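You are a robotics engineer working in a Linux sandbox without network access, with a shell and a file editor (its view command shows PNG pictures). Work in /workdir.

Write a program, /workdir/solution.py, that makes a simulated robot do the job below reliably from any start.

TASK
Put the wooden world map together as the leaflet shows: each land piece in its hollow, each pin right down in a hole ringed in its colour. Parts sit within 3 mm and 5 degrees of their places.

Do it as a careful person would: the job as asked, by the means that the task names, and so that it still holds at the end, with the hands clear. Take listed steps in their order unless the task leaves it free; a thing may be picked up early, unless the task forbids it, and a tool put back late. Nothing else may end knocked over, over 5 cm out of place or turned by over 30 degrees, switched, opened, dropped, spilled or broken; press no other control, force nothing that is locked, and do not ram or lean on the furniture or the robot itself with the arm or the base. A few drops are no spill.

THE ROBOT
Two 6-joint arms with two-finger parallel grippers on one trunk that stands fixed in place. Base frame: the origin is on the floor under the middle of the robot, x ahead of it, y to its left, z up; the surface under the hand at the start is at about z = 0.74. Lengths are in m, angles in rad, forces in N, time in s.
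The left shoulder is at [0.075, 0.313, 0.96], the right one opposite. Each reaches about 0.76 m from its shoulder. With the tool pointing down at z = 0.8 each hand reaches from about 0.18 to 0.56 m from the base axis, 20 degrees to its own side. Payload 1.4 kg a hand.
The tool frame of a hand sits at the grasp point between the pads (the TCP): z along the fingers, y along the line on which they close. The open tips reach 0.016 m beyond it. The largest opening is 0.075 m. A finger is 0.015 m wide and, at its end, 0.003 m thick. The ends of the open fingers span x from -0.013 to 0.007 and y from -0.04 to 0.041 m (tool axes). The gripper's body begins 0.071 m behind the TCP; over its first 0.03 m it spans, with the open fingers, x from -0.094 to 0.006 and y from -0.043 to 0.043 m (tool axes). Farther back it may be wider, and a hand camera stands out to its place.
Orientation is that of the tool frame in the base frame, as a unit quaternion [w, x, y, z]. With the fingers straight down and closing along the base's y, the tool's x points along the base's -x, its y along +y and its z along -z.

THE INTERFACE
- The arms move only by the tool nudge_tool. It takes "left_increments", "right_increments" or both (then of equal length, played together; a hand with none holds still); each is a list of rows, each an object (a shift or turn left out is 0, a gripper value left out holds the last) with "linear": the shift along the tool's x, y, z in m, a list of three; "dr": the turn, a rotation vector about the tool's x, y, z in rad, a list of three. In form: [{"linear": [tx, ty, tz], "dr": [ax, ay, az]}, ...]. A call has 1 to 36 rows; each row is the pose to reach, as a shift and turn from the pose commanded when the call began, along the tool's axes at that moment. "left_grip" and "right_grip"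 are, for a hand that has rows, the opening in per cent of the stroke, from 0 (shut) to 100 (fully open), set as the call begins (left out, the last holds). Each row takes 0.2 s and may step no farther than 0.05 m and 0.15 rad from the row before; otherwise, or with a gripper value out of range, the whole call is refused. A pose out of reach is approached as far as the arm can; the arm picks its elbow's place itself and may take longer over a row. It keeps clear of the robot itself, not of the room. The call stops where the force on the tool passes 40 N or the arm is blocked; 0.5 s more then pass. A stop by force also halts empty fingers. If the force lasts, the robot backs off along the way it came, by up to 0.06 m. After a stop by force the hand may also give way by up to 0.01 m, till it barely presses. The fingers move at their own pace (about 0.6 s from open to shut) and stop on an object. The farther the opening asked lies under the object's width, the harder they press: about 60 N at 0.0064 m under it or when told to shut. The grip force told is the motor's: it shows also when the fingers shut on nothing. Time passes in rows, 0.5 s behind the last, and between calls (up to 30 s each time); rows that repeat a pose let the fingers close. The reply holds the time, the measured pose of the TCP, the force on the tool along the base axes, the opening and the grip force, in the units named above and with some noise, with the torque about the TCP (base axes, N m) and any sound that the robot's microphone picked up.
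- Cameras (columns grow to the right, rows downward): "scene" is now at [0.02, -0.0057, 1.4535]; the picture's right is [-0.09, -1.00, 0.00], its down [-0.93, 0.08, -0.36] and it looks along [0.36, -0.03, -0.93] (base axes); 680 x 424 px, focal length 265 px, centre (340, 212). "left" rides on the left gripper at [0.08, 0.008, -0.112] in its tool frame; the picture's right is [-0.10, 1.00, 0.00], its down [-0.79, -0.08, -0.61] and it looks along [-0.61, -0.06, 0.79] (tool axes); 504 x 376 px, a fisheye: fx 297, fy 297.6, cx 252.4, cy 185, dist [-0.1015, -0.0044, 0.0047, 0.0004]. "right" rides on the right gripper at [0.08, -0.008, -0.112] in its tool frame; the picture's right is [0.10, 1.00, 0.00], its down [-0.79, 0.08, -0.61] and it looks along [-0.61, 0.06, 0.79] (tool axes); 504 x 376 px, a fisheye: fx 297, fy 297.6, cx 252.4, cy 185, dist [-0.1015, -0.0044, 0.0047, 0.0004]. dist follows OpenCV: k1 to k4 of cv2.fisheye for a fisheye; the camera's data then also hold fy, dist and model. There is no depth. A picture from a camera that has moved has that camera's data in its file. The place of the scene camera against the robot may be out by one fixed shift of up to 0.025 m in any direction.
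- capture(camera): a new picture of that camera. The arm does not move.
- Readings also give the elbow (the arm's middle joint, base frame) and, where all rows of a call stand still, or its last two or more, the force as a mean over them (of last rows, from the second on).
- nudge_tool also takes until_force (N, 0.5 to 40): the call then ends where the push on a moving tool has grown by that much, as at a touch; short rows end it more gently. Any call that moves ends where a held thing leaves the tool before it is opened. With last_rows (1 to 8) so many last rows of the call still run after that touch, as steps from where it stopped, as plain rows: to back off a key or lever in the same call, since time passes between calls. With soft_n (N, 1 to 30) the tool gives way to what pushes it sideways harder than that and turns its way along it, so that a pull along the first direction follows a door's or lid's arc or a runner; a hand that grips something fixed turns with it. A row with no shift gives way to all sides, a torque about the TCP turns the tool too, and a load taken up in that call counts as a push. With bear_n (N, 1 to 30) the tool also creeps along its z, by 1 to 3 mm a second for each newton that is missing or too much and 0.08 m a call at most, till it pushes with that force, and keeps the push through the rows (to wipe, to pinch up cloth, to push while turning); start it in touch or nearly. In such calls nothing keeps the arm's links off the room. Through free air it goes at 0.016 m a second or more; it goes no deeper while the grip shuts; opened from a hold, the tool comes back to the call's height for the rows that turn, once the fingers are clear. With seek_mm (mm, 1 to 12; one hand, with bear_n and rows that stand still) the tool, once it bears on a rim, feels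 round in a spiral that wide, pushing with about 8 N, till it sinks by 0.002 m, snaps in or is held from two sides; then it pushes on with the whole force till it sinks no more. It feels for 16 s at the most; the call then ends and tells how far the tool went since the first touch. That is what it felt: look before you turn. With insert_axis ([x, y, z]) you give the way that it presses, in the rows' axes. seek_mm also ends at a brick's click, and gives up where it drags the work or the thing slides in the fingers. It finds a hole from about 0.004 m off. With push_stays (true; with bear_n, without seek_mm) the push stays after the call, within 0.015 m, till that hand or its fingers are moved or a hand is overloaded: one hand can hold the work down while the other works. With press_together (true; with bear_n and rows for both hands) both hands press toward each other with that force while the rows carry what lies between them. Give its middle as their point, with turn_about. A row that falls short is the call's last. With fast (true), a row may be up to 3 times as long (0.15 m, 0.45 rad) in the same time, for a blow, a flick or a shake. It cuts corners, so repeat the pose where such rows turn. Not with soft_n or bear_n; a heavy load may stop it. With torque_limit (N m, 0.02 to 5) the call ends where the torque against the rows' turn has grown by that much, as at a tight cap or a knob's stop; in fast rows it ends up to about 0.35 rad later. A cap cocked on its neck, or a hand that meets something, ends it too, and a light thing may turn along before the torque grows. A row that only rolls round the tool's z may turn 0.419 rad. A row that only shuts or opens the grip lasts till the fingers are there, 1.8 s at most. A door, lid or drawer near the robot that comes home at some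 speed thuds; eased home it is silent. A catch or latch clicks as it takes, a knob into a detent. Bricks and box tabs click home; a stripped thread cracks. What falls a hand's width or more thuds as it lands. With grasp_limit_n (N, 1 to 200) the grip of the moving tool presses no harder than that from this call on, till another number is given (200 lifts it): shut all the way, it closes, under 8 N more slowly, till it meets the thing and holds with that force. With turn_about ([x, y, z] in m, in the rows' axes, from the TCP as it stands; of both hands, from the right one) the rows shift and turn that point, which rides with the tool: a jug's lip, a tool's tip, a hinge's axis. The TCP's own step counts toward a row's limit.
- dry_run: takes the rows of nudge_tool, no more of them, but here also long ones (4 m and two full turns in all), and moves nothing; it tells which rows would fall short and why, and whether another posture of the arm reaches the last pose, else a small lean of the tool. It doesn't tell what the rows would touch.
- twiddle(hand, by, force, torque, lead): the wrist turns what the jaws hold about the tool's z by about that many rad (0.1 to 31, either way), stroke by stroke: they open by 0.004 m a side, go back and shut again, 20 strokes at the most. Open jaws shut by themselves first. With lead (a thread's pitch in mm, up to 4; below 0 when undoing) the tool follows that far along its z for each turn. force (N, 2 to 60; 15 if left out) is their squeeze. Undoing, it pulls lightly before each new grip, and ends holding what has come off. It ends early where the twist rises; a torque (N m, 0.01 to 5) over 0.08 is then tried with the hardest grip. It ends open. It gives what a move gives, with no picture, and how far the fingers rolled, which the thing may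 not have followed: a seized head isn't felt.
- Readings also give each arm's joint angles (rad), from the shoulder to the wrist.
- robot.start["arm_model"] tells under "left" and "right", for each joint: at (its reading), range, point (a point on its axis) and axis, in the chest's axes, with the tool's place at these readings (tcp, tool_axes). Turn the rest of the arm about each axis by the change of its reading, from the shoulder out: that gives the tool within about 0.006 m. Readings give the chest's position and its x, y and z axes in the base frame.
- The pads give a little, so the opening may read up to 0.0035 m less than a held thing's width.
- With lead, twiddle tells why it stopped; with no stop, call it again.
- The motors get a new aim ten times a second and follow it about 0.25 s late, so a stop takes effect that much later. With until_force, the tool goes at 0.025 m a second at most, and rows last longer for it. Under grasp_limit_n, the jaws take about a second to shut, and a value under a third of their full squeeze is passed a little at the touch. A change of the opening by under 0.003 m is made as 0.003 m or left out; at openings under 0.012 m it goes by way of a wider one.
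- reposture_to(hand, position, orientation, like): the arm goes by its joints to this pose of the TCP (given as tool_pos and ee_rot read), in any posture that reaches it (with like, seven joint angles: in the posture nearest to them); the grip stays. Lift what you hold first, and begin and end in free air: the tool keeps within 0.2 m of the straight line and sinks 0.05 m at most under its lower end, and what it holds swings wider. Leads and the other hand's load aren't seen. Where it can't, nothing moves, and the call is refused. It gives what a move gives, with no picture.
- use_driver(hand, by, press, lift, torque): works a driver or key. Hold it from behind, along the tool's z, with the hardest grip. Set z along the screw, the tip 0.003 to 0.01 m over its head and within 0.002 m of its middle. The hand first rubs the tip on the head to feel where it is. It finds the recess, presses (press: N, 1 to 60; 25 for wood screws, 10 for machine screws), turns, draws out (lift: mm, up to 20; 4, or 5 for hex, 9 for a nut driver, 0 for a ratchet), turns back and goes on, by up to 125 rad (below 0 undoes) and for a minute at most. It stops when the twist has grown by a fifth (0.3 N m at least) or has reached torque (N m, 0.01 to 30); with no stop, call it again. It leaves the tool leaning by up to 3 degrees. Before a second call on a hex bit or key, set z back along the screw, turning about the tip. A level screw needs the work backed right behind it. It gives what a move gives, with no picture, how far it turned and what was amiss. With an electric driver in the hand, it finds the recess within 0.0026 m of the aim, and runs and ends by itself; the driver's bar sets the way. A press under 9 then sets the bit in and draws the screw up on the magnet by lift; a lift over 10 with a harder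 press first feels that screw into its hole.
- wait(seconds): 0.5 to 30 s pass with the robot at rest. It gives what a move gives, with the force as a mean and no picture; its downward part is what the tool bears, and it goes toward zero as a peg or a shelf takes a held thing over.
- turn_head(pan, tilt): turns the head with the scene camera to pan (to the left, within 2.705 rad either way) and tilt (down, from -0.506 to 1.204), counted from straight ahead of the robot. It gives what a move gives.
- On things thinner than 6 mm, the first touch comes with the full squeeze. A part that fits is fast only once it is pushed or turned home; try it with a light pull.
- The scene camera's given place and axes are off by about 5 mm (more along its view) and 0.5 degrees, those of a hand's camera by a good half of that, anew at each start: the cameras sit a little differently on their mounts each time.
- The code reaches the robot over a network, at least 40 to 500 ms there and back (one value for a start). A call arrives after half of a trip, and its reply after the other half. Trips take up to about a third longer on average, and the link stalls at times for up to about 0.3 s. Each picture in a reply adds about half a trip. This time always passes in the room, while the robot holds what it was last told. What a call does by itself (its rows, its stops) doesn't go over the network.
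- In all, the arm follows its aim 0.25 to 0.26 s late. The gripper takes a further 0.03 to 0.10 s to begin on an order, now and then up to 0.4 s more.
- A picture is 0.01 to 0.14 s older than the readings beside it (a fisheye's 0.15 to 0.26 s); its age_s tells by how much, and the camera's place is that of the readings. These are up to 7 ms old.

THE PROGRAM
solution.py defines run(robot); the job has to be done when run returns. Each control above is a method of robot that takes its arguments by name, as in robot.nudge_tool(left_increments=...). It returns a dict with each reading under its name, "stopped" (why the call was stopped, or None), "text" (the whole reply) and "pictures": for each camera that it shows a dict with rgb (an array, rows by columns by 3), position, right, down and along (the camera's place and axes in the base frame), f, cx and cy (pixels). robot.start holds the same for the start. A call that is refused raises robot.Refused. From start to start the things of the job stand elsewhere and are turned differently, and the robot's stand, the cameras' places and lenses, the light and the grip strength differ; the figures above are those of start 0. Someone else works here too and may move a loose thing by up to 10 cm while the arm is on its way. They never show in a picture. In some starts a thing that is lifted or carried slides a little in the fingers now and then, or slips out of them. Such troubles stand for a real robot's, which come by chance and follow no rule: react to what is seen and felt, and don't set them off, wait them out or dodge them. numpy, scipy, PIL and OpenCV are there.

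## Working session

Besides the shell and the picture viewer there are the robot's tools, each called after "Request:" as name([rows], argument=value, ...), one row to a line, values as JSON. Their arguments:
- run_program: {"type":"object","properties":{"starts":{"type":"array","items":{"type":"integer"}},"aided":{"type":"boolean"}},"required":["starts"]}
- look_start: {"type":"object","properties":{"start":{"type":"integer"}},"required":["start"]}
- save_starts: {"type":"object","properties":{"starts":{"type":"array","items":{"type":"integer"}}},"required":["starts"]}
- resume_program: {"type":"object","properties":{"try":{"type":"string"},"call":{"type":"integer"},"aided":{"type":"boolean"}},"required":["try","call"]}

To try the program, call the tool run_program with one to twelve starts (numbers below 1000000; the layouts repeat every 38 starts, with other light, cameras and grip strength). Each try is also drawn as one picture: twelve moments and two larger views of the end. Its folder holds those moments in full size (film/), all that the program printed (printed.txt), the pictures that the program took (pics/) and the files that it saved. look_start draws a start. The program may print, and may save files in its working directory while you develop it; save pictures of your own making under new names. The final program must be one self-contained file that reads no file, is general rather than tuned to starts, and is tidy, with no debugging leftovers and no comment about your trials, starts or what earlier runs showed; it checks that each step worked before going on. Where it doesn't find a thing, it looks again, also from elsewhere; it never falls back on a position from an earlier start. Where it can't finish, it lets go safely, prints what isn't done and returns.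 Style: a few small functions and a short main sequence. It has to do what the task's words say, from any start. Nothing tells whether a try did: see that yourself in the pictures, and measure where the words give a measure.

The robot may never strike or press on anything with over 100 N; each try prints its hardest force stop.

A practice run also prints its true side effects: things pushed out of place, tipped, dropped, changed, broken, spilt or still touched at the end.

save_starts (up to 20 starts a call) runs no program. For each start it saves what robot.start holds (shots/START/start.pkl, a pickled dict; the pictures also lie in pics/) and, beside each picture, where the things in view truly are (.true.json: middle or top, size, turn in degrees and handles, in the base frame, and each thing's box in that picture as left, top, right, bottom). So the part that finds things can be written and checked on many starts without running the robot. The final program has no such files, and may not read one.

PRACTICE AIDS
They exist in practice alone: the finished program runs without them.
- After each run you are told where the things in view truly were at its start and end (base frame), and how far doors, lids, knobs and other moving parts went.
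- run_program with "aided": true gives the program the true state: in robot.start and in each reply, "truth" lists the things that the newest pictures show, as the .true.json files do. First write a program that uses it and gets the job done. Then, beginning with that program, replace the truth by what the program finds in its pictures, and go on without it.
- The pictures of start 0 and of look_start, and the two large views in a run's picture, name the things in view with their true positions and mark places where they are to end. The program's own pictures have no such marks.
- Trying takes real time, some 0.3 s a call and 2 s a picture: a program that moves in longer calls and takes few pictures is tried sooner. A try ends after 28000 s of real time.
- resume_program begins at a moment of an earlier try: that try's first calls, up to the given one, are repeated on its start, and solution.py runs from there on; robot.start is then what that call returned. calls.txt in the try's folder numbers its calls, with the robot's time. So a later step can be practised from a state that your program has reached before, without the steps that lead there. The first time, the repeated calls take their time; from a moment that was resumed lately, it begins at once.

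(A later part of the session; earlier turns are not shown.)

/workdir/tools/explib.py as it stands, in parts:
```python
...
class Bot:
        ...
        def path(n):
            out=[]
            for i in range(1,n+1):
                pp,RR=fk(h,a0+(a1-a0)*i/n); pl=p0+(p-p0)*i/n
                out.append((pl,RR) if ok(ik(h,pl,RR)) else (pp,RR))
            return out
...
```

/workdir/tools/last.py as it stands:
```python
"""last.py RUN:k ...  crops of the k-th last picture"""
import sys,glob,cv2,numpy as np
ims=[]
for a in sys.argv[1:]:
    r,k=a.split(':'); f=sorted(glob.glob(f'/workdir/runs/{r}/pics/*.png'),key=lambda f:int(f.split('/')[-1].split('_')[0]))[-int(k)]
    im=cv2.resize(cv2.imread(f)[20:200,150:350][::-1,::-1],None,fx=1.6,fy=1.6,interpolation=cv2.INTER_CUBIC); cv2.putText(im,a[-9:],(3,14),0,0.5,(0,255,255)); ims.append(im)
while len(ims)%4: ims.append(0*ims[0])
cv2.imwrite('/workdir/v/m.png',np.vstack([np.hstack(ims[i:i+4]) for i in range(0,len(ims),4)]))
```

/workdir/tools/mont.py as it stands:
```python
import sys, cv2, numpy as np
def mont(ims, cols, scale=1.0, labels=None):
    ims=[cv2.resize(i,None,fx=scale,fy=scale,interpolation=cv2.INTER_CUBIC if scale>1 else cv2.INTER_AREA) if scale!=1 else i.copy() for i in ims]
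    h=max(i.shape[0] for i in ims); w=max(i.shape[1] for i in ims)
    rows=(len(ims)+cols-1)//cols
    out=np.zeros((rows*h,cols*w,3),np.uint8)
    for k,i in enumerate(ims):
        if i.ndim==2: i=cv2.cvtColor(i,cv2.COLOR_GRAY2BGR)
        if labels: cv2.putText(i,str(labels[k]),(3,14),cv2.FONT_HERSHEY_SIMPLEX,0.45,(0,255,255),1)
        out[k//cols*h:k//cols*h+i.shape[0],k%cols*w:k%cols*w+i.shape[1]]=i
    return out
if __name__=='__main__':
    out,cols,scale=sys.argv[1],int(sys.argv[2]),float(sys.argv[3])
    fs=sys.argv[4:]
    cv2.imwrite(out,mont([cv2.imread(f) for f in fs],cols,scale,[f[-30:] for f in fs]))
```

Request:
run_program(starts=[760,762,763,764,765,766,770,771,774,775,776,778])

```text
start 760: the program ran to its end; ended at 1324 s after 540 calls; force stops 0; side effects: none; picture: runs/068_start760/film.png
truly, at the start (base frame, m): map board middle [0.381, -0.069, 0.749], turned -86.0 degrees; north america piece middle [0.271, 0.289, 0.756], turned -88.0 degrees; south america piece middle [0.314, 0.43, 0.747], turned 88.0 degrees; greenland piece middle [0.434, 0.226, 0.747], turned 136.0 degrees; africa piece middle [0.442, -0.41, 0.756], turned -102.0 degrees; europe piece middle [0.541, -0.574, 0.747], turned 114.0 degrees; asia piece middle [0.283, -0.436, 0.756], turned -84.0 degrees; australia piece middle [0.673, -0.391, 0.747], turned 46.0 degrees; blue map pin middle [0.515, 0.307, 0.761], turned -56.0 degrees; green map pin middle [0.535, 0.277, 0.761], turned -56.0 degrees; red map pin middle [0.556, 0.248, 0.761], turned -56.0 degrees; yellow map pin middle [0.576, 0.218, 0.761], turned -56.0 degrees; blue map pin middle [0.545, 0.327, 0.761], turned -56.0 degrees; green map pin middle [0.565, 0.298, 0.761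], turned -56.0 degrees; red map pin middle [0.585, 0.268, 0.761], turned -56.0 degrees; yellow map pin middle [0.606, 0.238, 0.761], turned -56.0 degrees
truly, at the end (base frame, m): map board middle [0.381, -0.069, 0.749], turned -86.0 degrees; north america piece middle [0.412, 0.072, 0.77], turned -86.0 degrees; south america piece middle [0.327, 0.003, 0.761], turned -86.0 degrees; greenland piece middle [0.46, -0.004, 0.761], turned -87.0 degrees; africa piece middle [0.363, -0.083, 0.77], turned -86.0 degrees; europe piece middle [0.441, -0.087, 0.761], turned -86.0 degrees; asia piece middle [0.429, -0.186, 0.77], turned -86.0 degrees; australia piece middle [0.336, -0.223, 0.761], turned -86.0 degrees; blue map pin middle [0.409, 0.042, 0.771], turned -94.0 degrees; green map pin middle [0.339, 0.004, 0.771], turned -167.0 degrees; red map pin middle [0.408, 0.074, 0.771], turned -167.0 degrees; yellow map pin middle [0.338, -0.096, 0.771], turned -98.0 degrees; blue map pin middle [0.337, -0.224, 0.771], turned -117.0 degrees; green map pin middle [0.415, -0.19, 0.771], turned -105.0 degrees; yellow map pin middle [0.407, -0.152, 0.771], turned -99.0 degrees
The map is complete.

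start 762: the program ran to its end; ended at 1189 s after 573 calls; force stops 0; side effects: none; picture: runs/068_start762/film.png
truly, at the start (base frame, m): map board middle [0.391, -0.034, 0.749], turned -89.0 degrees; north america piece middle [0.344, 0.33, 0.756], turned -86.0 degrees; south america piece middle [0.499, 0.463, 0.747], turned 71.0 degrees; greenland piece middle [0.445, 0.301, 0.747], turned -91.0 degrees; africa piece middle [0.432, -0.359, 0.756], turned -92.0 degrees; europe piece middle [0.572, -0.516, 0.747], turned 2.0 degrees; asia piece middle [0.278, -0.387, 0.756], turned -105.0 degrees; australia piece middle [0.537, -0.384, 0.747], turned 20.0 degrees; blue map pin middle [0.534, 0.349, 0.761], turned -73.0 degrees; green map pin middle [0.545, 0.314, 0.761], turned -73.0 degrees; red map pin middle [0.556, 0.28, 0.761], turned -73.0 degrees; yellow map pin middle [0.566, 0.245, 0.761], turned -73.0 degrees; blue map pin middle [0.569, 0.359, 0.761], turned -73.0 degrees; green map pin middle [0.579, 0.325, 0.761], turned -73.0 degrees; red map pin middle [0.59, 0.29, 0.761], turned -73.0 degrees; yellow map pin middle [0.601, 0.256, 0.761], turned -73.0 degrees
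truly, at the end (base frame, m): map board middle [0.391, -0.034, 0.749], turned -89.0 degrees; north america piece middle [0.427, 0.106, 0.77], turned -89.0 degrees; south america piece middle [0.339, 0.04, 0.761], turned -89.0 degrees; greenland piece middle [0.474, 0.029, 0.761], turned -88.0 degrees; africa piece middle [0.374, -0.048, 0.77], turned -89.0 degrees; europe piece middle [0.45, -0.055, 0.761], turned -89.0 degrees; asia piece middle [0.436, -0.152, 0.77], turned -89.0 degrees; australia piece middle [0.339, -0.185, 0.761], turned -88.0 degrees; blue map pin middle [0.423, 0.076, 0.771], turned -88.0 degrees; green map pin middle [0.352, 0.04, 0.771], turned -77.0 degrees; red map pin middle [0.424, 0.107, 0.771], turned -37.0 degrees; yellow map pin middle [0.349, -0.059, 0.771], turned -27.0 degrees; blue map pin middle [0.34, -0.185, 0.771], turned -139.0 degrees; green map pin middle [0.421, -0.156, 0.771], turned -121.0 degrees; red map pin middle [0.452, -0.069, 0.771], turned -116.0 degrees; yellow map pin middle [0.414, -0.117, 0.771], turned -107.0 degrees
The map is complete.

start 763: the program ran to its end; ended at 1590 s after 599 calls; force stops 0; side effects: none; picture: runs/068_start763/film.png
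truly, at the start (base frame, m): map board middle [0.375, -0.157, 0.749], turned -90.0 degrees; north america piece middle [0.252, 0.213, 0.756], turned -76.0 degrees; south america piece middle [0.38, 0.259, 0.747], turned -170.0 degrees; greenland piece middle [0.35, 0.14, 0.747], turned -81.0 degrees; africa piece middle [0.46, -0.46, 0.756], turned 3.0 degrees; europe piece middle [0.523, -0.593, 0.747], turned 138.0 degrees; asia piece middle [0.286, -0.58, 0.756], turned -107.0 degrees; australia piece middle [0.628, -0.423, 0.747], turned -169.0 degrees; blue map pin middle [0.549, 0.241, 0.761], turned -127.0 degrees; green map pin middle [0.527, 0.212, 0.761], turned -127.0 degrees; red map pin middle [0.505, 0.183, 0.761], turned -127.0 degrees; yellow map pin middle [0.483, 0.155, 0.761], turned -127.0 degrees; blue map pin middle [0.577, 0.219, 0.761], turned -127.0 degrees; green map pin middle [0.556, 0.19, 0.761], turned -127.0 degrees; red map pin middle [0.534, 0.162, 0.761], turned -127.0 degrees; yellow map pin middle [0.512, 0.133, 0.761], turned -127.0 degrees
truly, at the end (base frame, m): map board middle [0.375, -0.157, 0.749], turned -90.0 degrees; north america piece middle [0.414, -0.019, 0.77], turned -90.0 degrees; south america piece middle [0.325, -0.082, 0.761], turned -90.0 degrees; greenland piece middle [0.458, -0.097, 0.761], turned -89.0 degrees; africa piece middle [0.357, -0.17, 0.77], turned -89.0 degrees; europe piece middle [0.434, -0.179, 0.761], turned -90.0 degrees; asia piece middle [0.417, -0.277, 0.77], turned -90.0 degrees; australia piece middle [0.32, -0.308, 0.761], turned -90.0 degrees; blue map pin middle [0.321, -0.309, 0.771], turned 179.0 degrees; green map pin middle [0.402, -0.28, 0.771], turned -180.0 degrees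; red map pin middle [0.435, -0.193, 0.771], turned -159.0 degrees; yellow map pin middle [0.396, -0.241, 0.771], turned -161.0 degrees; blue map pin middle [0.409, -0.049, 0.771], turned -160.0 degrees; green map pin middle [0.338, -0.082, 0.771], turned -160.0 degrees; red map pin middle [0.411, -0.017, 0.771], turned 40.0 degrees; yellow map pin middle [0.332, -0.181, 0.771], turned -160.0 degrees
The map is complete.

start 764: the program ran to its end; ended at 1119 s after 532 calls; force stops 0; side effects: none; picture: runs/068_start764/film.png
truly, at the start (base frame, m): map board middle [0.342, 0.015, 0.749], turned -83.0 degrees; north america piece middle [0.247, 0.386, 0.756], turned -68.0 degrees; south america piece middle [0.358, 0.515, 0.747], turned 19.0 degrees; greenland piece middle [0.503, 0.236, 0.747], turned 168.0 degrees; africa piece middle [0.56, -0.172, 0.756], turned -171.0 degrees; europe piece middle [0.55, -0.363, 0.747], turned 93.0 degrees; asia piece middle [0.348, -0.351, 0.756], turned -112.0 degrees; australia piece middle [0.647, -0.328, 0.747], turned -39.0 degrees; blue map pin middle [0.467, 0.454, 0.761], turned -90.0 degrees; green map pin middle [0.466, 0.418, 0.761], turned -90.0 degrees; red map pin middle [0.466, 0.382, 0.761], turned -90.0 degrees; yellow map pin middle [0.466, 0.346, 0.761], turned -90.0 degrees; blue map pin middle [0.503, 0.453, 0.761], turned -90.0 degrees; green map pin middle [0.502, 0.417, 0.761], turned -90.0 degrees; red map pin middle [0.502, 0.381, 0.761], turned -90.0 degrees; yellow map pin middle [0.502, 0.345, 0.761], turned -90.0 degrees
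truly, at the end (base frame, m): map board middle [0.342, 0.015, 0.749], turned -83.0 degrees; north america piece middle [0.364, 0.157, 0.77], turned -83.0 degrees; south america piece middle [0.282, 0.084, 0.761], turned -83.0 degrees; greenland piece middle [0.417, 0.085, 0.761], turned -84.0 degrees; africa piece middle [0.326, 0.0, 0.77], turned -82.0 degrees; europe piece middle [0.403, 0.001, 0.761], turned -83.0 degrees; asia piece middle [0.397, -0.099, 0.77], turned -83.0 degrees; australia piece middle [0.304, -0.141, 0.761], turned -82.0 degrees; green map pin middle [0.295, 0.086, 0.771], turned -153.0 degrees; red map pin middle [0.36, 0.159, 0.771], turned -133.0 degrees; yellow map pin middle [0.302, -0.014, 0.771], turned -152.0 degrees; blue map pin middle [0.363, 0.127, 0.771], turned -142.0 degrees; green map pin middle [0.383, -0.104, 0.771], turned 98.0 degrees; red map pin middle [0.406, -0.013, 0.771], turned -153.0 degrees; yellow map pin middle [0.372, -0.066, 0.771], turned 168.0 degrees
The map is complete.

start 765: the program ran to its end; ended at 1182 s after 565 calls; force stops 0; side effects: none; picture: runs/068_start765/film.png
truly, at the start (base frame, m): map board middle [0.342, -0.15, 0.749], turned -82.0 degrees; north america piece middle [0.219, 0.218, 0.756], turned -84.0 degrees; south america piece middle [0.37, 0.272, 0.747], turned 85.0 degrees; greenland piece middle [0.409, 0.165, 0.747], turned 172.0 degrees; africa piece middle [0.425, -0.468, 0.756], turned -68.0 degrees; europe piece middle [0.624, -0.47, 0.747], turned 95.0 degrees; asia piece middle [0.286, -0.515, 0.756], turned -91.0 degrees; australia piece middle [0.535, -0.525, 0.747], turned -174.0 degrees; blue map pin middle [0.528, 0.234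, 0.761], turned -111.0 degrees; green map pin middle [0.515, 0.2, 0.761], turned -111.0 degrees; red map pin middle [0.502, 0.166, 0.761], turned -111.0 degrees; yellow map pin middle [0.489, 0.133, 0.761], turned -111.0 degrees; blue map pin middle [0.562, 0.22, 0.761], turned -111.0 degrees; green map pin middle [0.548, 0.187, 0.761], turned -111.0 degrees; red map pin middle [0.535, 0.153, 0.761], turned -111.0 degrees; yellow map pin middle [0.522, 0.12, 0.761], turned -111.0 degrees
truly, at the end (base frame, m): map board middle [0.342, -0.15, 0.749], turned -82.0 degrees; north america piece middle [0.361, -0.007, 0.77], turned -82.0 degrees; south america piece middle [0.282, -0.083, 0.761], turned -82.0 degrees; greenland piece middle [0.415, -0.079, 0.761], turned -82.0 degrees; africa piece middle [0.326, -0.165, 0.77], turned -82.0 degrees; europe piece middle [0.403, -0.164, 0.761], turned -82.0 degrees; asia piece middle [0.398, -0.263, 0.77], turned -82.0 degrees; australia piece middle [0.307, -0.307, 0.761], turned -82.0 degrees; blue map pin middle [0.36, -0.038, 0.771], turned -152.0 degrees; green map pin middle [0.295, -0.081, 0.771], turned -132.0 degrees; red map pin middle [0.357, -0.006, 0.771], turned -172.0 degrees; yellow map pin middle [0.303, -0.18, 0.771], turned -151.0 degrees; blue map pin middle [0.308, -0.307, 0.771], turned -161.0 degrees; green map pin middle [0.384, -0.268, 0.771], turned -161.0 degrees; red map pin middle [0.406, -0.178, 0.771], turned -142.0 degrees; yellow map pin middle [0.373, -0.231, 0.771], turned -112.0 degrees
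The map is complete.

start 766: the program ran to its end; ended at 1548 s after 696 calls; force stops 0; side effects: none; picture: runs/068_start766/film.png
truly, at the start (base frame, m): map board middle [0.325, -0.128, 0.749], turned -93.0 degrees; north america piece middle [0.282, 0.222, 0.756], turned -88.0 degrees; south america piece middle [0.261, 0.348, 0.747], turned 108.0 degrees; greenland piece middle [0.42, 0.219, 0.747], turned -59.0 degrees; africa piece middle [0.417, -0.45, 0.756], turned -94.0 degrees; europe piece middle [0.473, -0.607, 0.747], turned 12.0 degrees; asia piece middle [0.251, -0.48, 0.756], turned -91.0 degrees; australia piece middle [0.562, -0.38, 0.747], turned -10.0 degrees; blue map pin middle [0.548, 0.294, 0.761], turned -114.0 degrees; green map pin middle [0.534, 0.262, 0.761], turned -114.0 degrees; red map pin middle [0.519, 0.229, 0.761], turned -114.0 degrees; yellow map pin middle [0.504, 0.196, 0.761], turned -114.0 degrees; blue map pin middle [0.581, 0.28, 0.761], turned -114.0 degrees; green map pin middle [0.567, 0.247, 0.761], turned -114.0 degrees; red map pin middle [0.552, 0.214, 0.761], turned -114.0 degrees; yellow map pin middle [0.537, 0.181, 0.761], turned -114.0 degrees
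truly, at the end (base frame, m): map board middle [0.325, -0.128, 0.749], turned -93.0 degrees; north america piece middle [0.373, 0.009, 0.77], turned -94.0 degrees; south america piece middle [0.28, -0.049, 0.761], turned -93.0 degrees; greenland piece middle [0.411, -0.072, 0.761], turned -94.0 degrees; africa piece middle [0.306, -0.139, 0.77], turned -93.0 degrees; europe piece middle [0.382, -0.153, 0.761], turned -93.0 degrees; asia piece middle [0.359, -0.248, 0.77], turned -93.0 degrees; australia piece middle [0.261, -0.275, 0.761], turned -94.0 degrees; blue map pin middle [0.262, -0.275, 0.771], turned 176.0 degrees; green map pin middle [0.293, -0.05, 0.771], turned -103.0 degrees; red map pin middle [0.37, 0.011, 0.771], turned 177.0 degrees; yellow map pin middle [0.281, -0.149, 0.771], turned -63.0 degrees; blue map pin middle [0.366, -0.02, 0.771], turned -153.0 degrees; green map pin middle [0.344, -0.251, 0.771], turned -172.0 degrees; yellow map pin middle [0.34, -0.212, 0.771], turned -163.0 degrees
The map is complete.

start 770: the program ran to its end; ended at 1120 s after 533 calls; force stops 0; side effects: none; picture: runs/068_start770/film.png
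truly, at the start (base frame, m): map board middle [0.336, -0.155, 0.749], turned -91.0 degrees; north america piece middle [0.214, 0.189, 0.756], turned -101.0 degrees; south america piece middle [0.296, 0.328, 0.747], turned 86.0 degrees; greenland piece middle [0.333, 0.188, 0.747], turned -55.0 degrees; africa piece middle [0.436, -0.459, 0.756], turned -69.0 degrees; europe piece middle [0.325, -0.635, 0.747], turned -177.0 degrees; asia piece middle [0.196, -0.543, 0.756], turned -86.0 degrees; australia piece middle [0.558, -0.549, 0.747], turned 101.0 degrees; blue map pin middle [0.459, 0.259, 0.761], turned -99.0 degrees; green map pin middle [0.454, 0.223, 0.761], turned -99.0 degrees; red map pin middle [0.448, 0.188, 0.761], turned -99.0 degrees; yellow map pin middle [0.443, 0.152, 0.761], turned -99.0 degrees; blue map pin middle [0.495, 0.253, 0.761], turned -99.0 degrees; green map pin middle [0.489, 0.218, 0.761], turned -99.0 degrees; red map pin middle [0.484, 0.182, 0.761], turned -99.0 degrees; yellow map pin middle [0.478, 0.147, 0.761], turned -99.0 degrees
truly, at the end (base frame, m): map board middle [0.336, -0.155, 0.749], turned -91.0 degrees; north america piece middle [0.377, -0.017, 0.77], turned -91.0 degrees; south america piece middle [0.286, -0.079, 0.761], turned -91.0 degrees; greenland piece middle [0.42, -0.097, 0.761], turned -90.0 degrees; africa piece middle [0.317, -0.167, 0.77], turned -91.0 degrees; europe piece middle [0.394, -0.178, 0.761], turned -91.0 degrees; asia piece middle [0.374, -0.275, 0.77], turned -91.0 degrees; australia piece middle [0.277, -0.304, 0.761], turned -90.0 degrees; blue map pin middle [0.278, -0.304, 0.771], turned -160.0 degrees; green map pin middle [0.36, -0.277, 0.771], turned -150.0 degrees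; red map pin middle [0.395, -0.192, 0.771], turned -131.0 degrees; yellow map pin middle [0.354, -0.238, 0.771], turned -171.0 degrees; blue map pin middle [0.372, -0.047, 0.771], turned -61.0 degrees; green map pin middle [0.298, -0.079, 0.771], turned -151.0 degrees; red map pin middle [0.374, -0.015, 0.771], turned -90.0 degrees; yellow map pin middle [0.292, -0.177, 0.771], turned -140.0 degrees
The map is complete.

start 771: the program ran to its end; ended at 1195 s after 548 calls; force stops 0; side effects: none; picture: runs/068_start771/film.png
truly, at the start (base frame, m): map board middle [0.338, -0.024, 0.749], turned 89.0 degrees; north america piece middle [0.263, 0.328, 0.756], turned -83.0 degrees; south america piece middle [0.416, 0.387, 0.747], turned -116.0 degrees; greenland piece middle [0.394, 0.269, 0.747], turned 121.0 degrees; africa piece middle [0.425, -0.332, 0.756], turned -91.0 degrees; europe piece middle [0.518, -0.503, 0.747], turned 142.0 degrees; asia piece middle [0.276, -0.388, 0.756], turned -92.0 degrees; australia piece middle [0.556, -0.4, 0.747], turned 126.0 degrees; blue map pin middle [0.524, 0.282, 0.761], turned -73.0 degrees; green map pin middle [0.535, 0.248, 0.761], turned -73.0 degrees; red map pin middle [0.546, 0.213, 0.761], turned -73.0 degrees; yellow map pin middle [0.556, 0.179, 0.761], turned -73.0 degrees; blue map pin middle [0.559, 0.293, 0.761], turned -73.0 degrees; green map pin middle [0.569, 0.258, 0.761], turned -73.0 degrees; red map pin middle [0.58, 0.224, 0.761], turned -73.0 degrees; yellow map pin middle [0.591, 0.19, 0.761], turned -73.0 degrees
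truly, at the end (base frame, m): map board middle [0.338, -0.024, 0.749], turned 89.0 degrees; north america piece middle [0.295, -0.162, 0.77], turned 89.0 degrees; south america piece middle [0.386, -0.101, 0.761], turned 89.0 degrees; greenland piece middle [0.254, -0.082, 0.761], turned 89.0 degrees; africa piece middle [0.356, -0.011, 0.77], turned 89.0 degrees; europe piece middle [0.279, 0.0, 0.761], turned 89.0 degrees; asia piece middle [0.298, 0.096, 0.77], turned 89.0 degrees; australia piece middle [0.397, 0.126, 0.761], turned 89.0 degrees; blue map pin middle [0.396, 0.127, 0.771], turned -100.0 degrees; green map pin middle [0.313, 0.099, 0.771], turned -101.0 degrees; red map pin middle [0.278, 0.014, 0.771], turned -61.0 degrees; yellow map pin middle [0.381, -0.001, 0.771], turned 162.0 degrees; blue map pin middle [0.301, -0.132, 0.771], turned 19.0 degrees; green map pin middle [0.374, -0.101, 0.771], turned -132.0 degrees; red map pin middle [0.299, -0.163, 0.771], turned -130.0 degrees; yellow map pin middle [0.318, 0.06, 0.771], turned -107.0 degrees
The map is complete.

start 774: the program ran to its end; ended at 1258 s after 545 calls; force stops 0; side effects: none; picture: runs/068_start774/film.png
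truly, at the start (base frame, m): map board middle [0.379, -0.163, 0.749], turned -89.0 degrees; north america piece middle [0.217, 0.201, 0.756], turned -99.0 degrees; south america piece middle [0.381, 0.247, 0.747], turned 103.0 degrees; greenland piece middle [0.364, 0.148, 0.747], turned -70.0 degrees; africa piece middle [0.395, -0.488, 0.756], turned -80.0 degrees; europe piece middle [0.424, -0.617, 0.747], turned -43.0 degrees; asia piece middle [0.266, -0.534, 0.756], turned -84.0 degrees; australia piece middle [0.504, -0.47, 0.747], turned -57.0 degrees; blue map pin middle [0.539, 0.205, 0.761], turned -65.0 degrees; green map pin middle [0.554, 0.172, 0.761], turned -65.0 degrees; red map pin middle [0.569, 0.139, 0.761], turned -65.0 degrees; yellow map pin middle [0.584, 0.107, 0.761], turned -65.0 degrees; blue map pin middle [0.572, 0.22, 0.761], turned -65.0 degrees; green map pin middle [0.587, 0.187, 0.761], turned -65.0 degrees; map leaflet middle [0.682, -0.227, 0.873], turned -78.0 degrees
truly, at the end (base frame, m): map board middle [0.379, -0.163, 0.749], turned -89.0 degrees; north america piece middle [0.416, -0.024, 0.77], turned -89.0 degrees; south america piece middle [0.327, -0.089, 0.761], turned -89.0 degrees; greenland piece middle [0.462, -0.102, 0.761], turned -89.0 degrees; africa piece middle [0.361, -0.176, 0.77], turned -89.0 degrees; europe piece middle [0.438, -0.184, 0.761], turned -90.0 degrees; asia piece middle [0.422, -0.281, 0.77], turned -89.0 degrees; australia piece middle [0.326, -0.315, 0.761], turned -89.0 degrees; blue map pin middle [0.327, -0.315, 0.771], turned -123.0 degrees; green map pin middle [0.408, -0.285, 0.771], turned -69.0 degrees; red map pin middle [0.439, -0.199, 0.771], turned -100.0 degrees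; yellow map pin middle [0.401, -0.246, 0.771], turned -110.0 degrees; blue map pin middle [0.411, -0.054, 0.771], turned -107.0 degrees; green map pin middle [0.339, -0.088, 0.771], turned -103.0 degrees; red map pin middle [0.412, -0.022, 0.771], turned -93.0 degrees; yellow map pin middle [0.336, -0.187, 0.771], turned -110.0 degrees
The map is complete.

start 775: the program ran to its end; ended at 1037 s after 515 calls; force stops 0; side effects: none; picture: runs/068_start775/film.png
truly, at the start (base frame, m): map board middle [0.41, -0.006, 0.749], turned -86.0 degrees; north america piece middle [0.314, 0.303, 0.756], turned -83.0 degrees; south america piece middle [0.373, 0.44, 0.747], turned 113.0 degrees; greenland piece middle [0.445, 0.303, 0.747], turned -150.0 degrees; africa piece middle [0.515, -0.341, 0.756], turned -87.0 degrees; europe piece middle [0.592, -0.494, 0.747], turned -178.0 degrees; asia piece middle [0.365, -0.382, 0.756], turned -87.0 degrees; australia piece middle [0.637, -0.323, 0.747], turned 113.0 degrees; blue map pin middle [0.517, 0.419, 0.761], turned -86.0 degrees; green map pin middle [0.519, 0.383, 0.761], turned -86.0 degrees; red map pin middle [0.522, 0.347, 0.761], turned -86.0 degrees; yellow map pin middle [0.524, 0.311, 0.761], turned -86.0 degrees; blue map pin middle [0.553, 0.421, 0.761], turned -86.0 degrees; green map pin middle [0.555, 0.385, 0.761], turned -86.0 degrees; red map pin middle [0.558, 0.349, 0.761], turned -86.0 degrees; yellow map pin middle [0.56, 0.313, 0.761], turned -86.0 degrees
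truly, at the end (base frame, m): map board middle [0.41, -0.006, 0.749], turned -86.0 degrees; north america piece middle [0.44, 0.135, 0.77], turned -86.0 degrees; south america piece middle [0.355, 0.065, 0.761], turned -86.0 degrees; greenland piece middle [0.489, 0.06, 0.761], turned -86.0 degrees; africa piece middle [0.393, -0.02, 0.77], turned -86.0 degrees; europe piece middle [0.47, -0.024, 0.761], turned -85.0 degrees; asia piece middle [0.459, -0.122, 0.77], turned -86.0 degrees; australia piece middle [0.365, -0.16, 0.761], turned -86.0 degrees; blue map pin middle [0.437, 0.105, 0.771], turned -146.0 degrees; green map pin middle [0.368, 0.066, 0.771], turned -137.0 degrees; red map pin middle [0.437, 0.137, 0.771], turned -116.0 degrees; yellow map pin middle [0.369, -0.032, 0.771], turned -136.0 degrees; blue map pin middle [0.366, -0.16, 0.771], turned -157.0 degrees; green map pin middle [0.445, -0.126, 0.771], turned -147.0 degrees; red map pin middle [0.472, -0.038, 0.771], turned -135.0 degrees; yellow map pin middle [0.436, -0.088, 0.771], turned -136.0 degrees
The map is complete.

start 776: the program ran to its end; ended at 1088 s after 517 calls; force stops 0; side effects: none; picture: runs/068_start776/film.png
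truly, at the start (base frame, m): map board middle [0.312, -0.049, 0.749], turned -91.0 degrees; north america piece middle [0.199, 0.3, 0.756], turned -81.0 degrees; south america piece middle [0.424, 0.457, 0.747], turned -86.0 degrees; greenland piece middle [0.374, 0.228, 0.747], turned 24.0 degrees; africa piece middle [0.373, -0.349, 0.756], turned -80.0 degrees; europe piece middle [0.463, -0.472, 0.747], turned -38.0 degrees; asia piece middle [0.227, -0.419, 0.756], turned -94.0 degrees; australia piece middle [0.562, -0.356, 0.747], turned 51.0 degrees; blue map pin middle [0.475, 0.377, 0.761], turned -91.0 degrees; green map pin middle [0.474, 0.341, 0.761], turned -91.0 degrees; red map pin middle [0.473, 0.305, 0.761], turned -91.0 degrees; yellow map pin middle [0.472, 0.269, 0.761], turned -91.0 degrees; blue map pin middle [0.511, 0.376, 0.761], turned -91.0 degrees; green map pin middle [0.51, 0.34, 0.761], turned -91.0 degrees; red map pin middle [0.509, 0.304, 0.761], turned -91.0 degrees; yellow map pin middle [0.508, 0.268, 0.761], turned -91.0 degrees
truly, at the end (base frame, m): map board middle [0.312, -0.049, 0.749], turned -91.0 degrees; north america piece middle [0.354, 0.089, 0.77], turned -91.0 degrees; south america piece middle [0.262, 0.027, 0.761], turned -91.0 degrees; greenland piece middle [0.395, 0.01, 0.761], turned -90.0 degrees; africa piece middle [0.293, -0.061, 0.77], turned -91.0 degrees; europe piece middle [0.369, -0.071, 0.761], turned -91.0 degrees; asia piece middle [0.35, -0.169, 0.77], turned -91.0 degrees; australia piece middle [0.253, -0.198, 0.761], turned -90.0 degrees; blue map pin middle [0.348, 0.059, 0.771], turned -141.0 degrees; green map pin middle [0.274, 0.027, 0.771], turned -151.0 degrees; red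 map pin middle [0.35, 0.091, 0.771], turned -131.0 degrees; yellow map pin middle [0.268, -0.072, 0.771], turned -150.0 degrees; blue map pin middle [0.254, -0.199, 0.771], turned -171.0 degrees; green map pin middle [0.335, -0.172, 0.771], turned -162.0 degrees; yellow map pin middle [0.33, -0.133, 0.771], turned 110.0 degrees
The map is complete.

start 778: the program ran to its end; ended at 1492 s after 670 calls; force stops 0; side effects: none; picture: runs/068_start778/film.png
truly, at the start (base frame, m): map board middle [0.323, -0.134, 0.749], turned 84.0 degrees; north america piece middle [0.235, 0.252, 0.756], turned -84.0 degrees; south america piece middle [0.364, 0.336, 0.747], turned -24.0 degrees; greenland piece middle [0.336, 0.155, 0.747], turned -59.0 degrees; africa piece middle [0.346, -0.429, 0.756], turned -95.0 degrees; europe piece middle [0.397, -0.536, 0.747], turned -99.0 degrees; asia piece middle [0.172, -0.521, 0.756], turned -93.0 degrees; australia piece middle [0.542, -0.438, 0.747], turned -15.0 degrees; blue map pin middle [0.48, 0.26, 0.761], turned -94.0 degrees; green map pin middle [0.478, 0.224, 0.761], turned -94.0 degrees; red map pin middle [0.475, 0.188, 0.761], turned -94.0 degrees; yellow map pin middle [0.473, 0.152, 0.761], turned -94.0 degrees; blue map pin middle [0.516, 0.258, 0.761], turned -94.0 degrees; green map pin middle [0.514, 0.222, 0.761], turned -94.0 degrees; red map pin middle [0.511, 0.186, 0.761], turned -94.0 degrees; yellow map pin middle [0.508, 0.15, 0.761], turned -94.0 degrees
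truly, at the end (base frame, m): map board middle [0.323, -0.134, 0.749], turned 84.0 degrees; north america piece middle [0.269, -0.267, 0.77], turned 84.0 degrees; south america piece middle [0.365, -0.215, 0.761], turned 84.0 degrees; greenland piece middle [0.234, -0.186, 0.761], turned 84.0 degrees; africa piece middle [0.343, -0.123, 0.77], turned 84.0 degrees; europe piece middle [0.268, -0.106, 0.761], turned 84.0 degrees; asia piece middle [0.295, -0.011, 0.77], turned 84.0 degrees; australia piece middle [0.395, 0.01, 0.761], turned 84.0 degrees; blue map pin middle [0.277, -0.238, 0.771], turned -156.0 degrees; green map pin middle [0.353, -0.213, 0.771], turned -145.0 degrees; red map pin middle [0.272, -0.269, 0.771], turned -156.0 degrees; yellow map pin middle [0.369, -0.115, 0.771], turned -26.0 degrees; blue map pin middle [0.394, 0.01, 0.771], turned -126.0 degrees; green map pin middle [0.31, -0.009, 0.771], turned -136.0 degrees; red map pin middle [0.268, -0.091, 0.771], turned -145.0 degrees; yellow map pin middle [0.312, -0.049, 0.771], turned -135.0 degrees
Not done: the red pin of Europe
```

```bash
cd /workdir && python tools/last.py 068_start760:3 068_start764:4 068_start766:3 068_start776:3; cat > tools/seq.py <<'EOF'
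import glob,os,itertools,sys
for r in sys.argv[1:]:
    f=sorted(glob.glob(f'runs/{r}/pics/*.png'),key=lambda f:int(os.path.basename(f).split('_')[0]))
    seq=[(os.path.basename(x).split('_')[1][0],int(os.path.basename(x).split('_')[0])) for x in f][3:]
    out=[]
    for k,g in itertools.groupby(seq,key=lambda t:t[0]):
        g=list(g); out.append(f"{k}{len(g)}@{g[0][1]}")
    print(r,' '.join(out))
EOF
python tools/seq.py 068_start778 068_start766
```

```text
068_start778 s1@5 l8@9 r8@34 s1@57 l11@60 r1@100 l6@105 r8@133 l8@160 r7@186 l1@211 r27@214 l8@299 r1@328 l8@340 r2@367 l7@380 r2@405 l8@418 r2@447 l8@459 r2@487 l7@499 r2@525 l7@537 r2@563 l9@575 r2@612 l2@620 r7@626 l2@651 r7@657 l2@683 r7@689 l2@714 r3@720
068_start766 s1@5 l8@9 r8@34 s1@57 l1@60 s1@64 l15@67 r1@115 l6@118 r1@143 l7@149 r1@175 l9@179 r68@207 l7@405 r1@430 l8@443 r2@472 l7@485 r2@510 l7@522 r2@549 l8@564 r2@592 l7@605 r2@630 l11@644 r2@684 l9@698 r2@735 l1@742 r4@746
```

View /workdir/v/m.png

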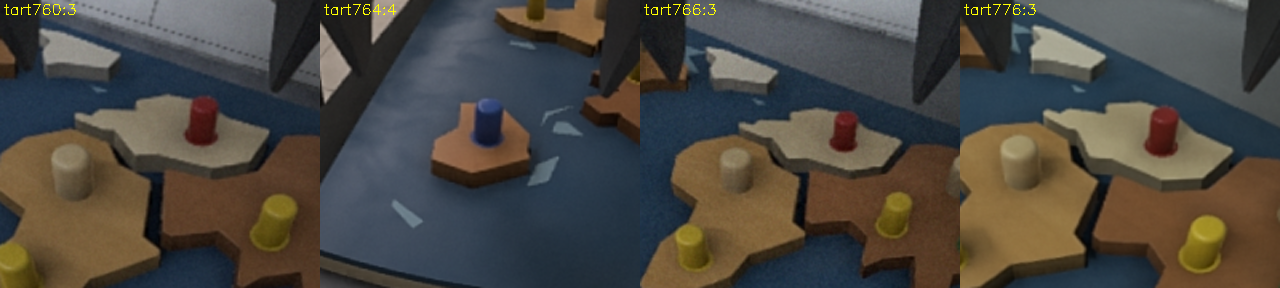

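Request:
save_starts(starts=[778,766,763])

```text
shots/778: start.pkl, pics/000_scene.true.json, pics/000_right.true.json, pics/000_left.true.json
shots/766: start.pkl, pics/000_scene.true.json, pics/000_right.true.json, pics/000_left.true.json
shots/763: start.pkl, pics/000_scene.true.json, pics/000_right.true.json, pics/000_left.true.json
```

```bash
cd /workdir && (for s in 778 766; do echo $s; done | OMP_NUM_THREADS=1 xargs -P2 -I{} sh -c 'timeout 550 python tools/t_again.py 068_start{} 9999 > v/rep/{}.txt 2>&1'); for s in 778 766; do echo "== $s"; grep "SETBACK\|END at\|complete\|Not done" v/rep/$s.txt | cut -c1-160 | head -12; done; grep -n "red pin" v/rep/778.txt | cut -c1-170 | tail -40
```

```text
== 778
   [50 p065 t0] SETBACK the Greenland is no longer where it was
END at 71 left
== 766
END at 107 left
```

```bash
cd /workdir && grep -n "def find_pin" -A42 solution.py | cut -d- -f2- | cut -c1-125; grep -n "def sits_in" -B2 -A12 solution.py | cut -c1-130; sed -n 1318,1424p solution.py
```

```text
612:def find_pin(view, pin, pose, spread, spans):
    """The pose of a pin that is about where it is expected, else None. In the holder or part way in, it may lean."""
    if is_held_pin(pin):
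        return find_held_pin(view, pin, pose, spread, spans)
    may_lean = isinstance(pin.within, Place) and not (pin.within.colour and sits_in(pin, pin.within))
    leaning = pin.pose, [0.002, 0.002, 0.002, 0.25, 0.25, 0.005, 3], WIDE_SEARCH
    for search in [(pose, spread, spans)] + [leaning] * may_lean:
        found, share = fit_near(view, pin, *search)
        if share > 0.55 and view.shows_colour(pin, found):
            return found
    return None


def pin_height(view, pin, hole):
    """How far a pin stands proud of its hole or, if it is askew, how far its top is off; None if it isn't seen."""
    for tilt in (0.005, 0.1):
        spread = [0.0003, 0.0003, 0.004, tilt, tilt, 0.005, 0.5]
        fits = [fit_near(view, pin, pose, spread, WIDE_SEARCH[3:]) for pose in hole.pose @ shift(z=[0, 0.004, 0.008])]
        pose, share = max(fits, key=lambda fit: fit[1])
        x, y, z = (inv(hole.pose) @ pose @ shift(z=HEAD_LENGTH))[:3, 3] - [0, 0, HEAD_LENGTH - TOP_ROUNDING]
        if share > 0.72 and z > -0.002 and view.shows_colour(pin, pose):
            return norm([x, y, max(z, 0)])
    return None


def agreement(view, pin, pose):
    """How well a pin's outline in a picture agrees with a pose."""
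    found, share = view.fit(pin.edges, pose, [0.0005] * 3 + [0.005] * 3 + [0.5], (3, 2))
    return share - 50 * norm((found - pose)[:3, 3])


def find_stuck_pin(pin, sightings):
    """How a pin stands with its point in a hole, from pictures each with the hole's pose; None if it doesn't."""
    height, roll, pitch = np.mgrid[0.002:0.011:0.002, -0.64:0.65:0.08, -0.64:0.65:0.08].reshape(3, -1)
    offsets = (turn('x', roll) @ turn('y', pitch) @ shift(z=height))[np.hypot(roll, pitch) < 75 * height]
    scores = [np.mean([agreement(view, pin, pose @ offset) for view, pose in sightings]) for offset in offsets]
    best = offsets[np.argmax(scores)]
    return best if max(scores) > 0.65 and any(view.shows_colour(pin, pose @ best) for view, pose in sightings) else None


def gap_below(part, pose, heights):
    """How far a part with this pose would float above the ground."""
    cloud = apply(pose, part.cloud)
339-
340-
341:def sits_in(part, place):
342-    return part.within is place and part.offset[2, 3] < RIGHT_DOWN
343-
344-
345-def settled(part):
346-    """The pose of a part in its place without the noise of measuring: level, and right down unless it stands proud."""
347-    x, y = (0, 0) if isinstance(part, Pin) else part.offset[:2, 3]
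348-    z = 0 if sits_in(part, part.within) else part.offset[2, 3]
349-    return part.within.pose @ shift(x, y, z) @ turn('z', heading(part.offset))
350-
351-
352-def finger_edges(opening):
353-    rows = []
        if (self.check_pin if isinstance(part, Pin) else self.check_piece)(view, part, part.within):
            return True
        part.offset = np.eye(4)
        return False

    def check_piece(self, view, piece, hollow):
        if not self.refresh(view, piece, [0.002, 0.002, 0.003, 0.03, 0.03, 0.03, 0.2]):
            return False
        off = apparent(misfit(piece, hollow.pose), (piece.pose - view.pose)[:3, 3])
        piece.offset[2, 3] = 0
        self.refresh(view, piece)
        piece.put(settled(piece), hollow)
        return norm(off.mean(0)) < 0.0021 and off[:, 2].max() < 0.0022

    def check_pin(self, view, pin, hole):
        if hole not in self.holes:
            return self.refresh(view, pin)
        proud = pin_height(view, pin, hole) if self.refresh(view, hole) else None
        pin.offset = shift(z=proud or 0)
        return proud is not None

    def recognise(self, view, thing, point):
        """Searches a picture round a point for a thing, wherever and however it may lie there."""
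        if thing is self.board:
            directions = heading(thing.pose) + np.radians(np.arange(-45, 46, 3))
            seen = find_board(view, thing, point[:2], 0.13, directions, 0.02)
            if seen is not None:
                thing.put(seen)
            return seen is not None
        at_holder = (thing in self.pins and self.holder.pose is not None
                     and norm(self.holder.pose[:2, 3] - point[:2]) < 0.1 and self.recognise(view, self.holder, point))
        if at_holder and thing.within in self.holder.holes:
            return True
        others = [other for other in self.things(but=thing) if other is not self.leaflet]
        sure = [other for other in others if other.is_in(self.board)] + [self.holder] * bool(at_holder)
        hide = [other for other in [*self.pins, *self.holes] if other.pose is not None and other is not thing]
        pose = find_loose(view, thing, point, (height_map(others), height_map(sure)), hide * (thing in self.pins))
        if pose is None:
            return False
        self.found_loose(thing, pose)
        if norm(self.leaflet.cloud[:, :2] - (inv(self.leaflet.pose) @ pose)[:2, 3]).min() < 0.1:
            self.refresh(view, self.leaflet, least_share=0.75)
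        if thing is self.holder:
            self.count_pins(view)
        return True

    def count_pins(self, view):
        """Notes which pin stands in which hole of the holder."""
        for hole in self.holder.holes:
            known = self.part_in(hole)
            if view.sample(view.blind, view.project(apply(hole.pose, self.pins[0].cloud))[None]).mean() > 0.3:
                continue
            if known is not None and not view.shows_colour(known, hole.pose):
                known.put(None)
            for pin in self.pins:
                if pin.pose is None and self.part_in(hole) is None and view.shows_colour(pin, hole.pose):
                    pin.put(hole.pose, hole)

    def places_to_look(self, thing):
        """Where a thing was last, then where the head sees it, then all over the table; each with its looks."""
        last = None if thing.pose is None else thing.pose[:3, 3]
        if last is not None:
            yield last, 3
        if isinstance(thing, Pin):
            thing.put(None)
        for pan in (0, 0.5, -0.5):
            view = self.survey(pan)
            if isinstance(thing, Pin):
                found = view.matches(thing, (0.45, 0), (0.3, 0.7), TABLE, 8, self.things(but=thing))
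                points = [pose[:3, 3] for score, pose in found if score > 0.1 and in_reach(pose)][:2]
                yield from ((point, 3) for point in points)
                if self.holder.pose is not None:
                    yield self.holder.pose[:3, 3], 2
            elif thing.pose is not None:
                yield thing.pose[:3, 3], 2
        sweep = at_height(np.mgrid[0.24:0.65:0.19, -0.63:0.64:0.18].reshape(2, -1).T, TABLE)
        for point in sweep if last is None else sorted(sweep, key=lambda point: norm(point - last)):
            yield point, 1

    def is_seen_in_place(self, part, looks):
        views = () if part.pose is None else self.views_of(part.pose[:3, 3], looks, SIDE_LOOK)
        return any(self.check(view, part) for view in views) and (not self.stands_high(part) or self.is_stuck(part))

    def confirm(self, part):
        """Looks whether a part is still in its place, which may itself have been moved; if not, it counts as loose."""
        if self.is_seen_in_place(part, 2):
            return True
        self.locate(self.board if part.is_in(self.board) else part.within.within)
        if self.is_seen_in_place(part, 3):
            return True
        part.put(part.pose)
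        return False

    def is_stuck(self, pin):
        """Looks from three sides whether a pin stands high or askew in the hole of the map that it was last set in."""
        hole = pin.last_hole
        views = self.views_of(hole.pose[:3, 3], 3, SIDE_LOOK) if hole and hole.is_in(self.board) else ()
        sightings = [(view, hole.pose) for view in views if self.refresh(view, hole)]
        offset = find_stuck_pin(pin, sightings) if len(sightings) > 1 else None
        if offset is not None:
            pin.put(hole.pose @ offset, hole)
        return offset is not None

    def locate(self, thing):
        """Finds a thing with a hand's camera; tells whether it did."""
        if isinstance(thing.within, Place) and self.confirm(thing) or thing in self.pins and self.is_stuck(thing):
            return True
```

```bash
cd /workdir && cat tools/at.py | head -20; python tools/at.py 068_start778 0.268 -0.091 0.778 540 730 0.3 | tail -3; sed -n 1215,1318p solution.py
```

```text
"""at.py RUN x y z from to [maxdist] [every]: crops round a point in all pictures that see it"""
import sys; sys.path.insert(0,'/workdir/tools')
from lib import *
from mont import mont
p=np.array([float(a) for a in sys.argv[2:5]]); ims=[];ns=[]
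for f in pics_of(sys.argv[1]):
    k=int(f.split('/')[-1].split('_')[0])
    if 'scene' in f or not int(sys.argv[5])<=k<=int(sys.argv[6]): continue
    v=View(load_pic(f)); u,w=v.project(p).astype(int)
    if norm(v.pose[:3,3]-p)<float(sys.argv[7]) and 170<u<335 and 55<w<200:
        ims.append(cv2.imread(f)[w-55:w+55,u-55:u+55][::-1,::-1].copy()); ns.append(str(k))
e=int(sys.argv[8]) if len(sys.argv)>8 else 1
print(len(ims)); cv2.imwrite('/workdir/v/m.png',mont(ims[::e],10,1.25,ns[::e]))
14
                yield arm.look()
                count -= 1
                if not count:
                    return

    # ------------------------------------------------------------ getting the bearings

    def survey(self, pan=0.0):
        """Finds the board, the leaflet and the loose wooden parts roughly, in a picture from the head."""
        self.park()
        self.robot.turn_head(pan=pan, tilt=1.1)
        view = View(self.robot.capture(camera='scene')['pictures']['scene'])
        view.pose, view.grey = self.head_error @ view.pose, view.table_grey()
        seen = find_board(view, self.board, (0.4, 0), 0.3, np.radians(np.arange(0, 360, 4)), 0.01)
        if seen is None:
            raise Setback('the board is not to be seen')
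        if self.board.pose is None or norm(misfit(self.board, seen)).max() > self.head_doubt:
            self.board.put(levelled(seen))
        correction = self.board.pose @ inv(seen)
        view.pose, self.head_error, self.head_doubt = correction @ view.pose, correction @ self.head_error, 0.015
        self.leaflet.put(find_leaflet(view, self.leaflet, self.board))
        plate = Thing('base plate', np.eye(4))
        plate.cloud = at_height(filled(BASE_PLATE, 0.003), PLATE_TOP)
        loose = [slab for slab in [*self.pieces, self.holder] if slab.within is None]
        for slab, pose in share_out(view, loose, [plate, self.board, self.leaflet]).items():
            self.found_loose(slab, pose)
        places, colours, _ = view.flatten((0.4, 0), (0.35, 0.8), TABLE, 0.01)
        grey = (norm(view.tints(colours)) < 0.1) & (abs(np.log(colours / view.grey + 0.01).mean(-1) + 0.2) < 0.5)
        covered = view.sample(cv2.dilate(view.hidden_by(self.things()), np.ones((5, 5))), view.project(places)) > 0
        self.not_table = places[~grey & ~covered][:, :2]
        return view

    def calibrate(self):
        """Looks at the board from many postures, to learn its place and how far each arm is off its readings."""
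        sightings = []
        for arm in self.arms:
            targets = apply(self.board.pose, np.array([[east, 0, BOARD_TOP] for east in (-0.13, 0, 0.13)]))
            poses = viewpoints(arm, height_map(self.things()), targets, (0.3, 0.23), (0, -0.7, 0.7, -1.4, 1.4),
                               (0.1, -0.15, 0.5), 0.045)
            joints, pictures, greys, visited = arm.joints_for(poses), [], [], [0]
            while len(visited) < 8:
                visited.append(norm((joints[:, None] - joints[visited]) * [1, 1, 1, 1, 1, 0.4]).min(1).argmax())
            for k in visited[:1] + sorted(visited[1:], key=lambda k: joints[k, 5]):
                self.travel(arm, poses[k], STROKE, margin=0.04)
                view = arm.look()
                pictures.append(view.rgb)
                greys.append(view.table_grey(self.things()))
                seen = find_board(view, self.board, self.board.pose[:2, 3], 0.07,
                                  heading(self.board.pose) + np.radians(np.arange(-9, 10, 3)), 0.08)
                if seen is not None:
                    sightings.append((arm, arm.joints, inv(view.pose) @ seen))
                    self.explain(sightings)
            arm.find_mount(np.mean(pictures, 0))
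            arm.grey = np.exp(np.log(greys).mean(0))
        self.head_doubt = 0.05
        enough = all(sum(sighting[0] is arm for sighting in sightings) >= 5 for arm in self.arms)
        if not enough or self.explain(sightings) > 3:
            raise Setback("the pictures of the board don't agree")

    def explain(self, sightings):
        """Fits the board's place and the arms' slack to the sightings; gives how much is left unexplained."""
        spread = np.tile([0.05] * 6 + [0.015] * 4, 2)
        start = np.concatenate([self.board.pose[:2, 3], [heading(self.board.pose)], *(arm.slack for arm in self.arms)])
        groups = [(arm, *map(np.array, zip(*(sighting[1:] for sighting in sightings if sighting[0] is arm))))
                  for arm in self.arms if any(sighting[0] is arm for sighting in sightings)]

        def misses(values):
            self.board.put(shift(*values[:2], TABLE) @ turn('z', values[2]))
            self.arms[0].slack, self.arms[1].slack = np.split(values[3:], 2)
            ahead = shift(0, -0.05, 0.2)
            off = [to_twist(inv(ahead) @ seen @ inv(self.board.pose) @ arm.tool_at(joints) @ arm.mount @ ahead)
                   for arm, joints, seen in groups]
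            return np.append(np.vstack(off) / ([0.001] * 3 + [0.005] * 3), values[3:] / spread)

        left = misses(least_squares(misses, start, loss='soft_l1', x_scale=0.01).x)
        return np.sqrt(np.mean(left[:-len(spread)] ** 2))

    # ------------------------------------------------------------ finding things with a hand's camera

    def refresh(self, view, thing, spread=None, least_share=0.55):
        """Corrects the pose of a thing, and first of what it is in, by a picture; tells whether it was there."""
        if not isinstance(thing, Thing):
            return True
        if not self.refresh(view, thing.within, least_share=0.25 if thing in self.pieces else least_share):
            return False
        if isinstance(thing, Place):
            return True
        pose, usual, spans = expectation(thing)
        if isinstance(thing, Pin):
            pose = find_pin(view, thing, pose, spread or usual, spans)
            seen = pose is not None
        else:
            hide = [part for part in self.things()
                    if part is not thing and (part in self.pins or part.within in self.arms)]
            pose, share = fit_near(view, thing, pose, spread or usual, spans, hide)
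            seen = share > least_share
        if seen:
            thing.put(pose, thing.within)
        return seen

    def check(self, view, part):
        """Measures how a part sits in the place that it was put in; tells whether it is in there."""
        part.offset = np.eye(4)
        if (self.check_pin if isinstance(part, Pin) else self.check_piece)(view, part, part.within):
```

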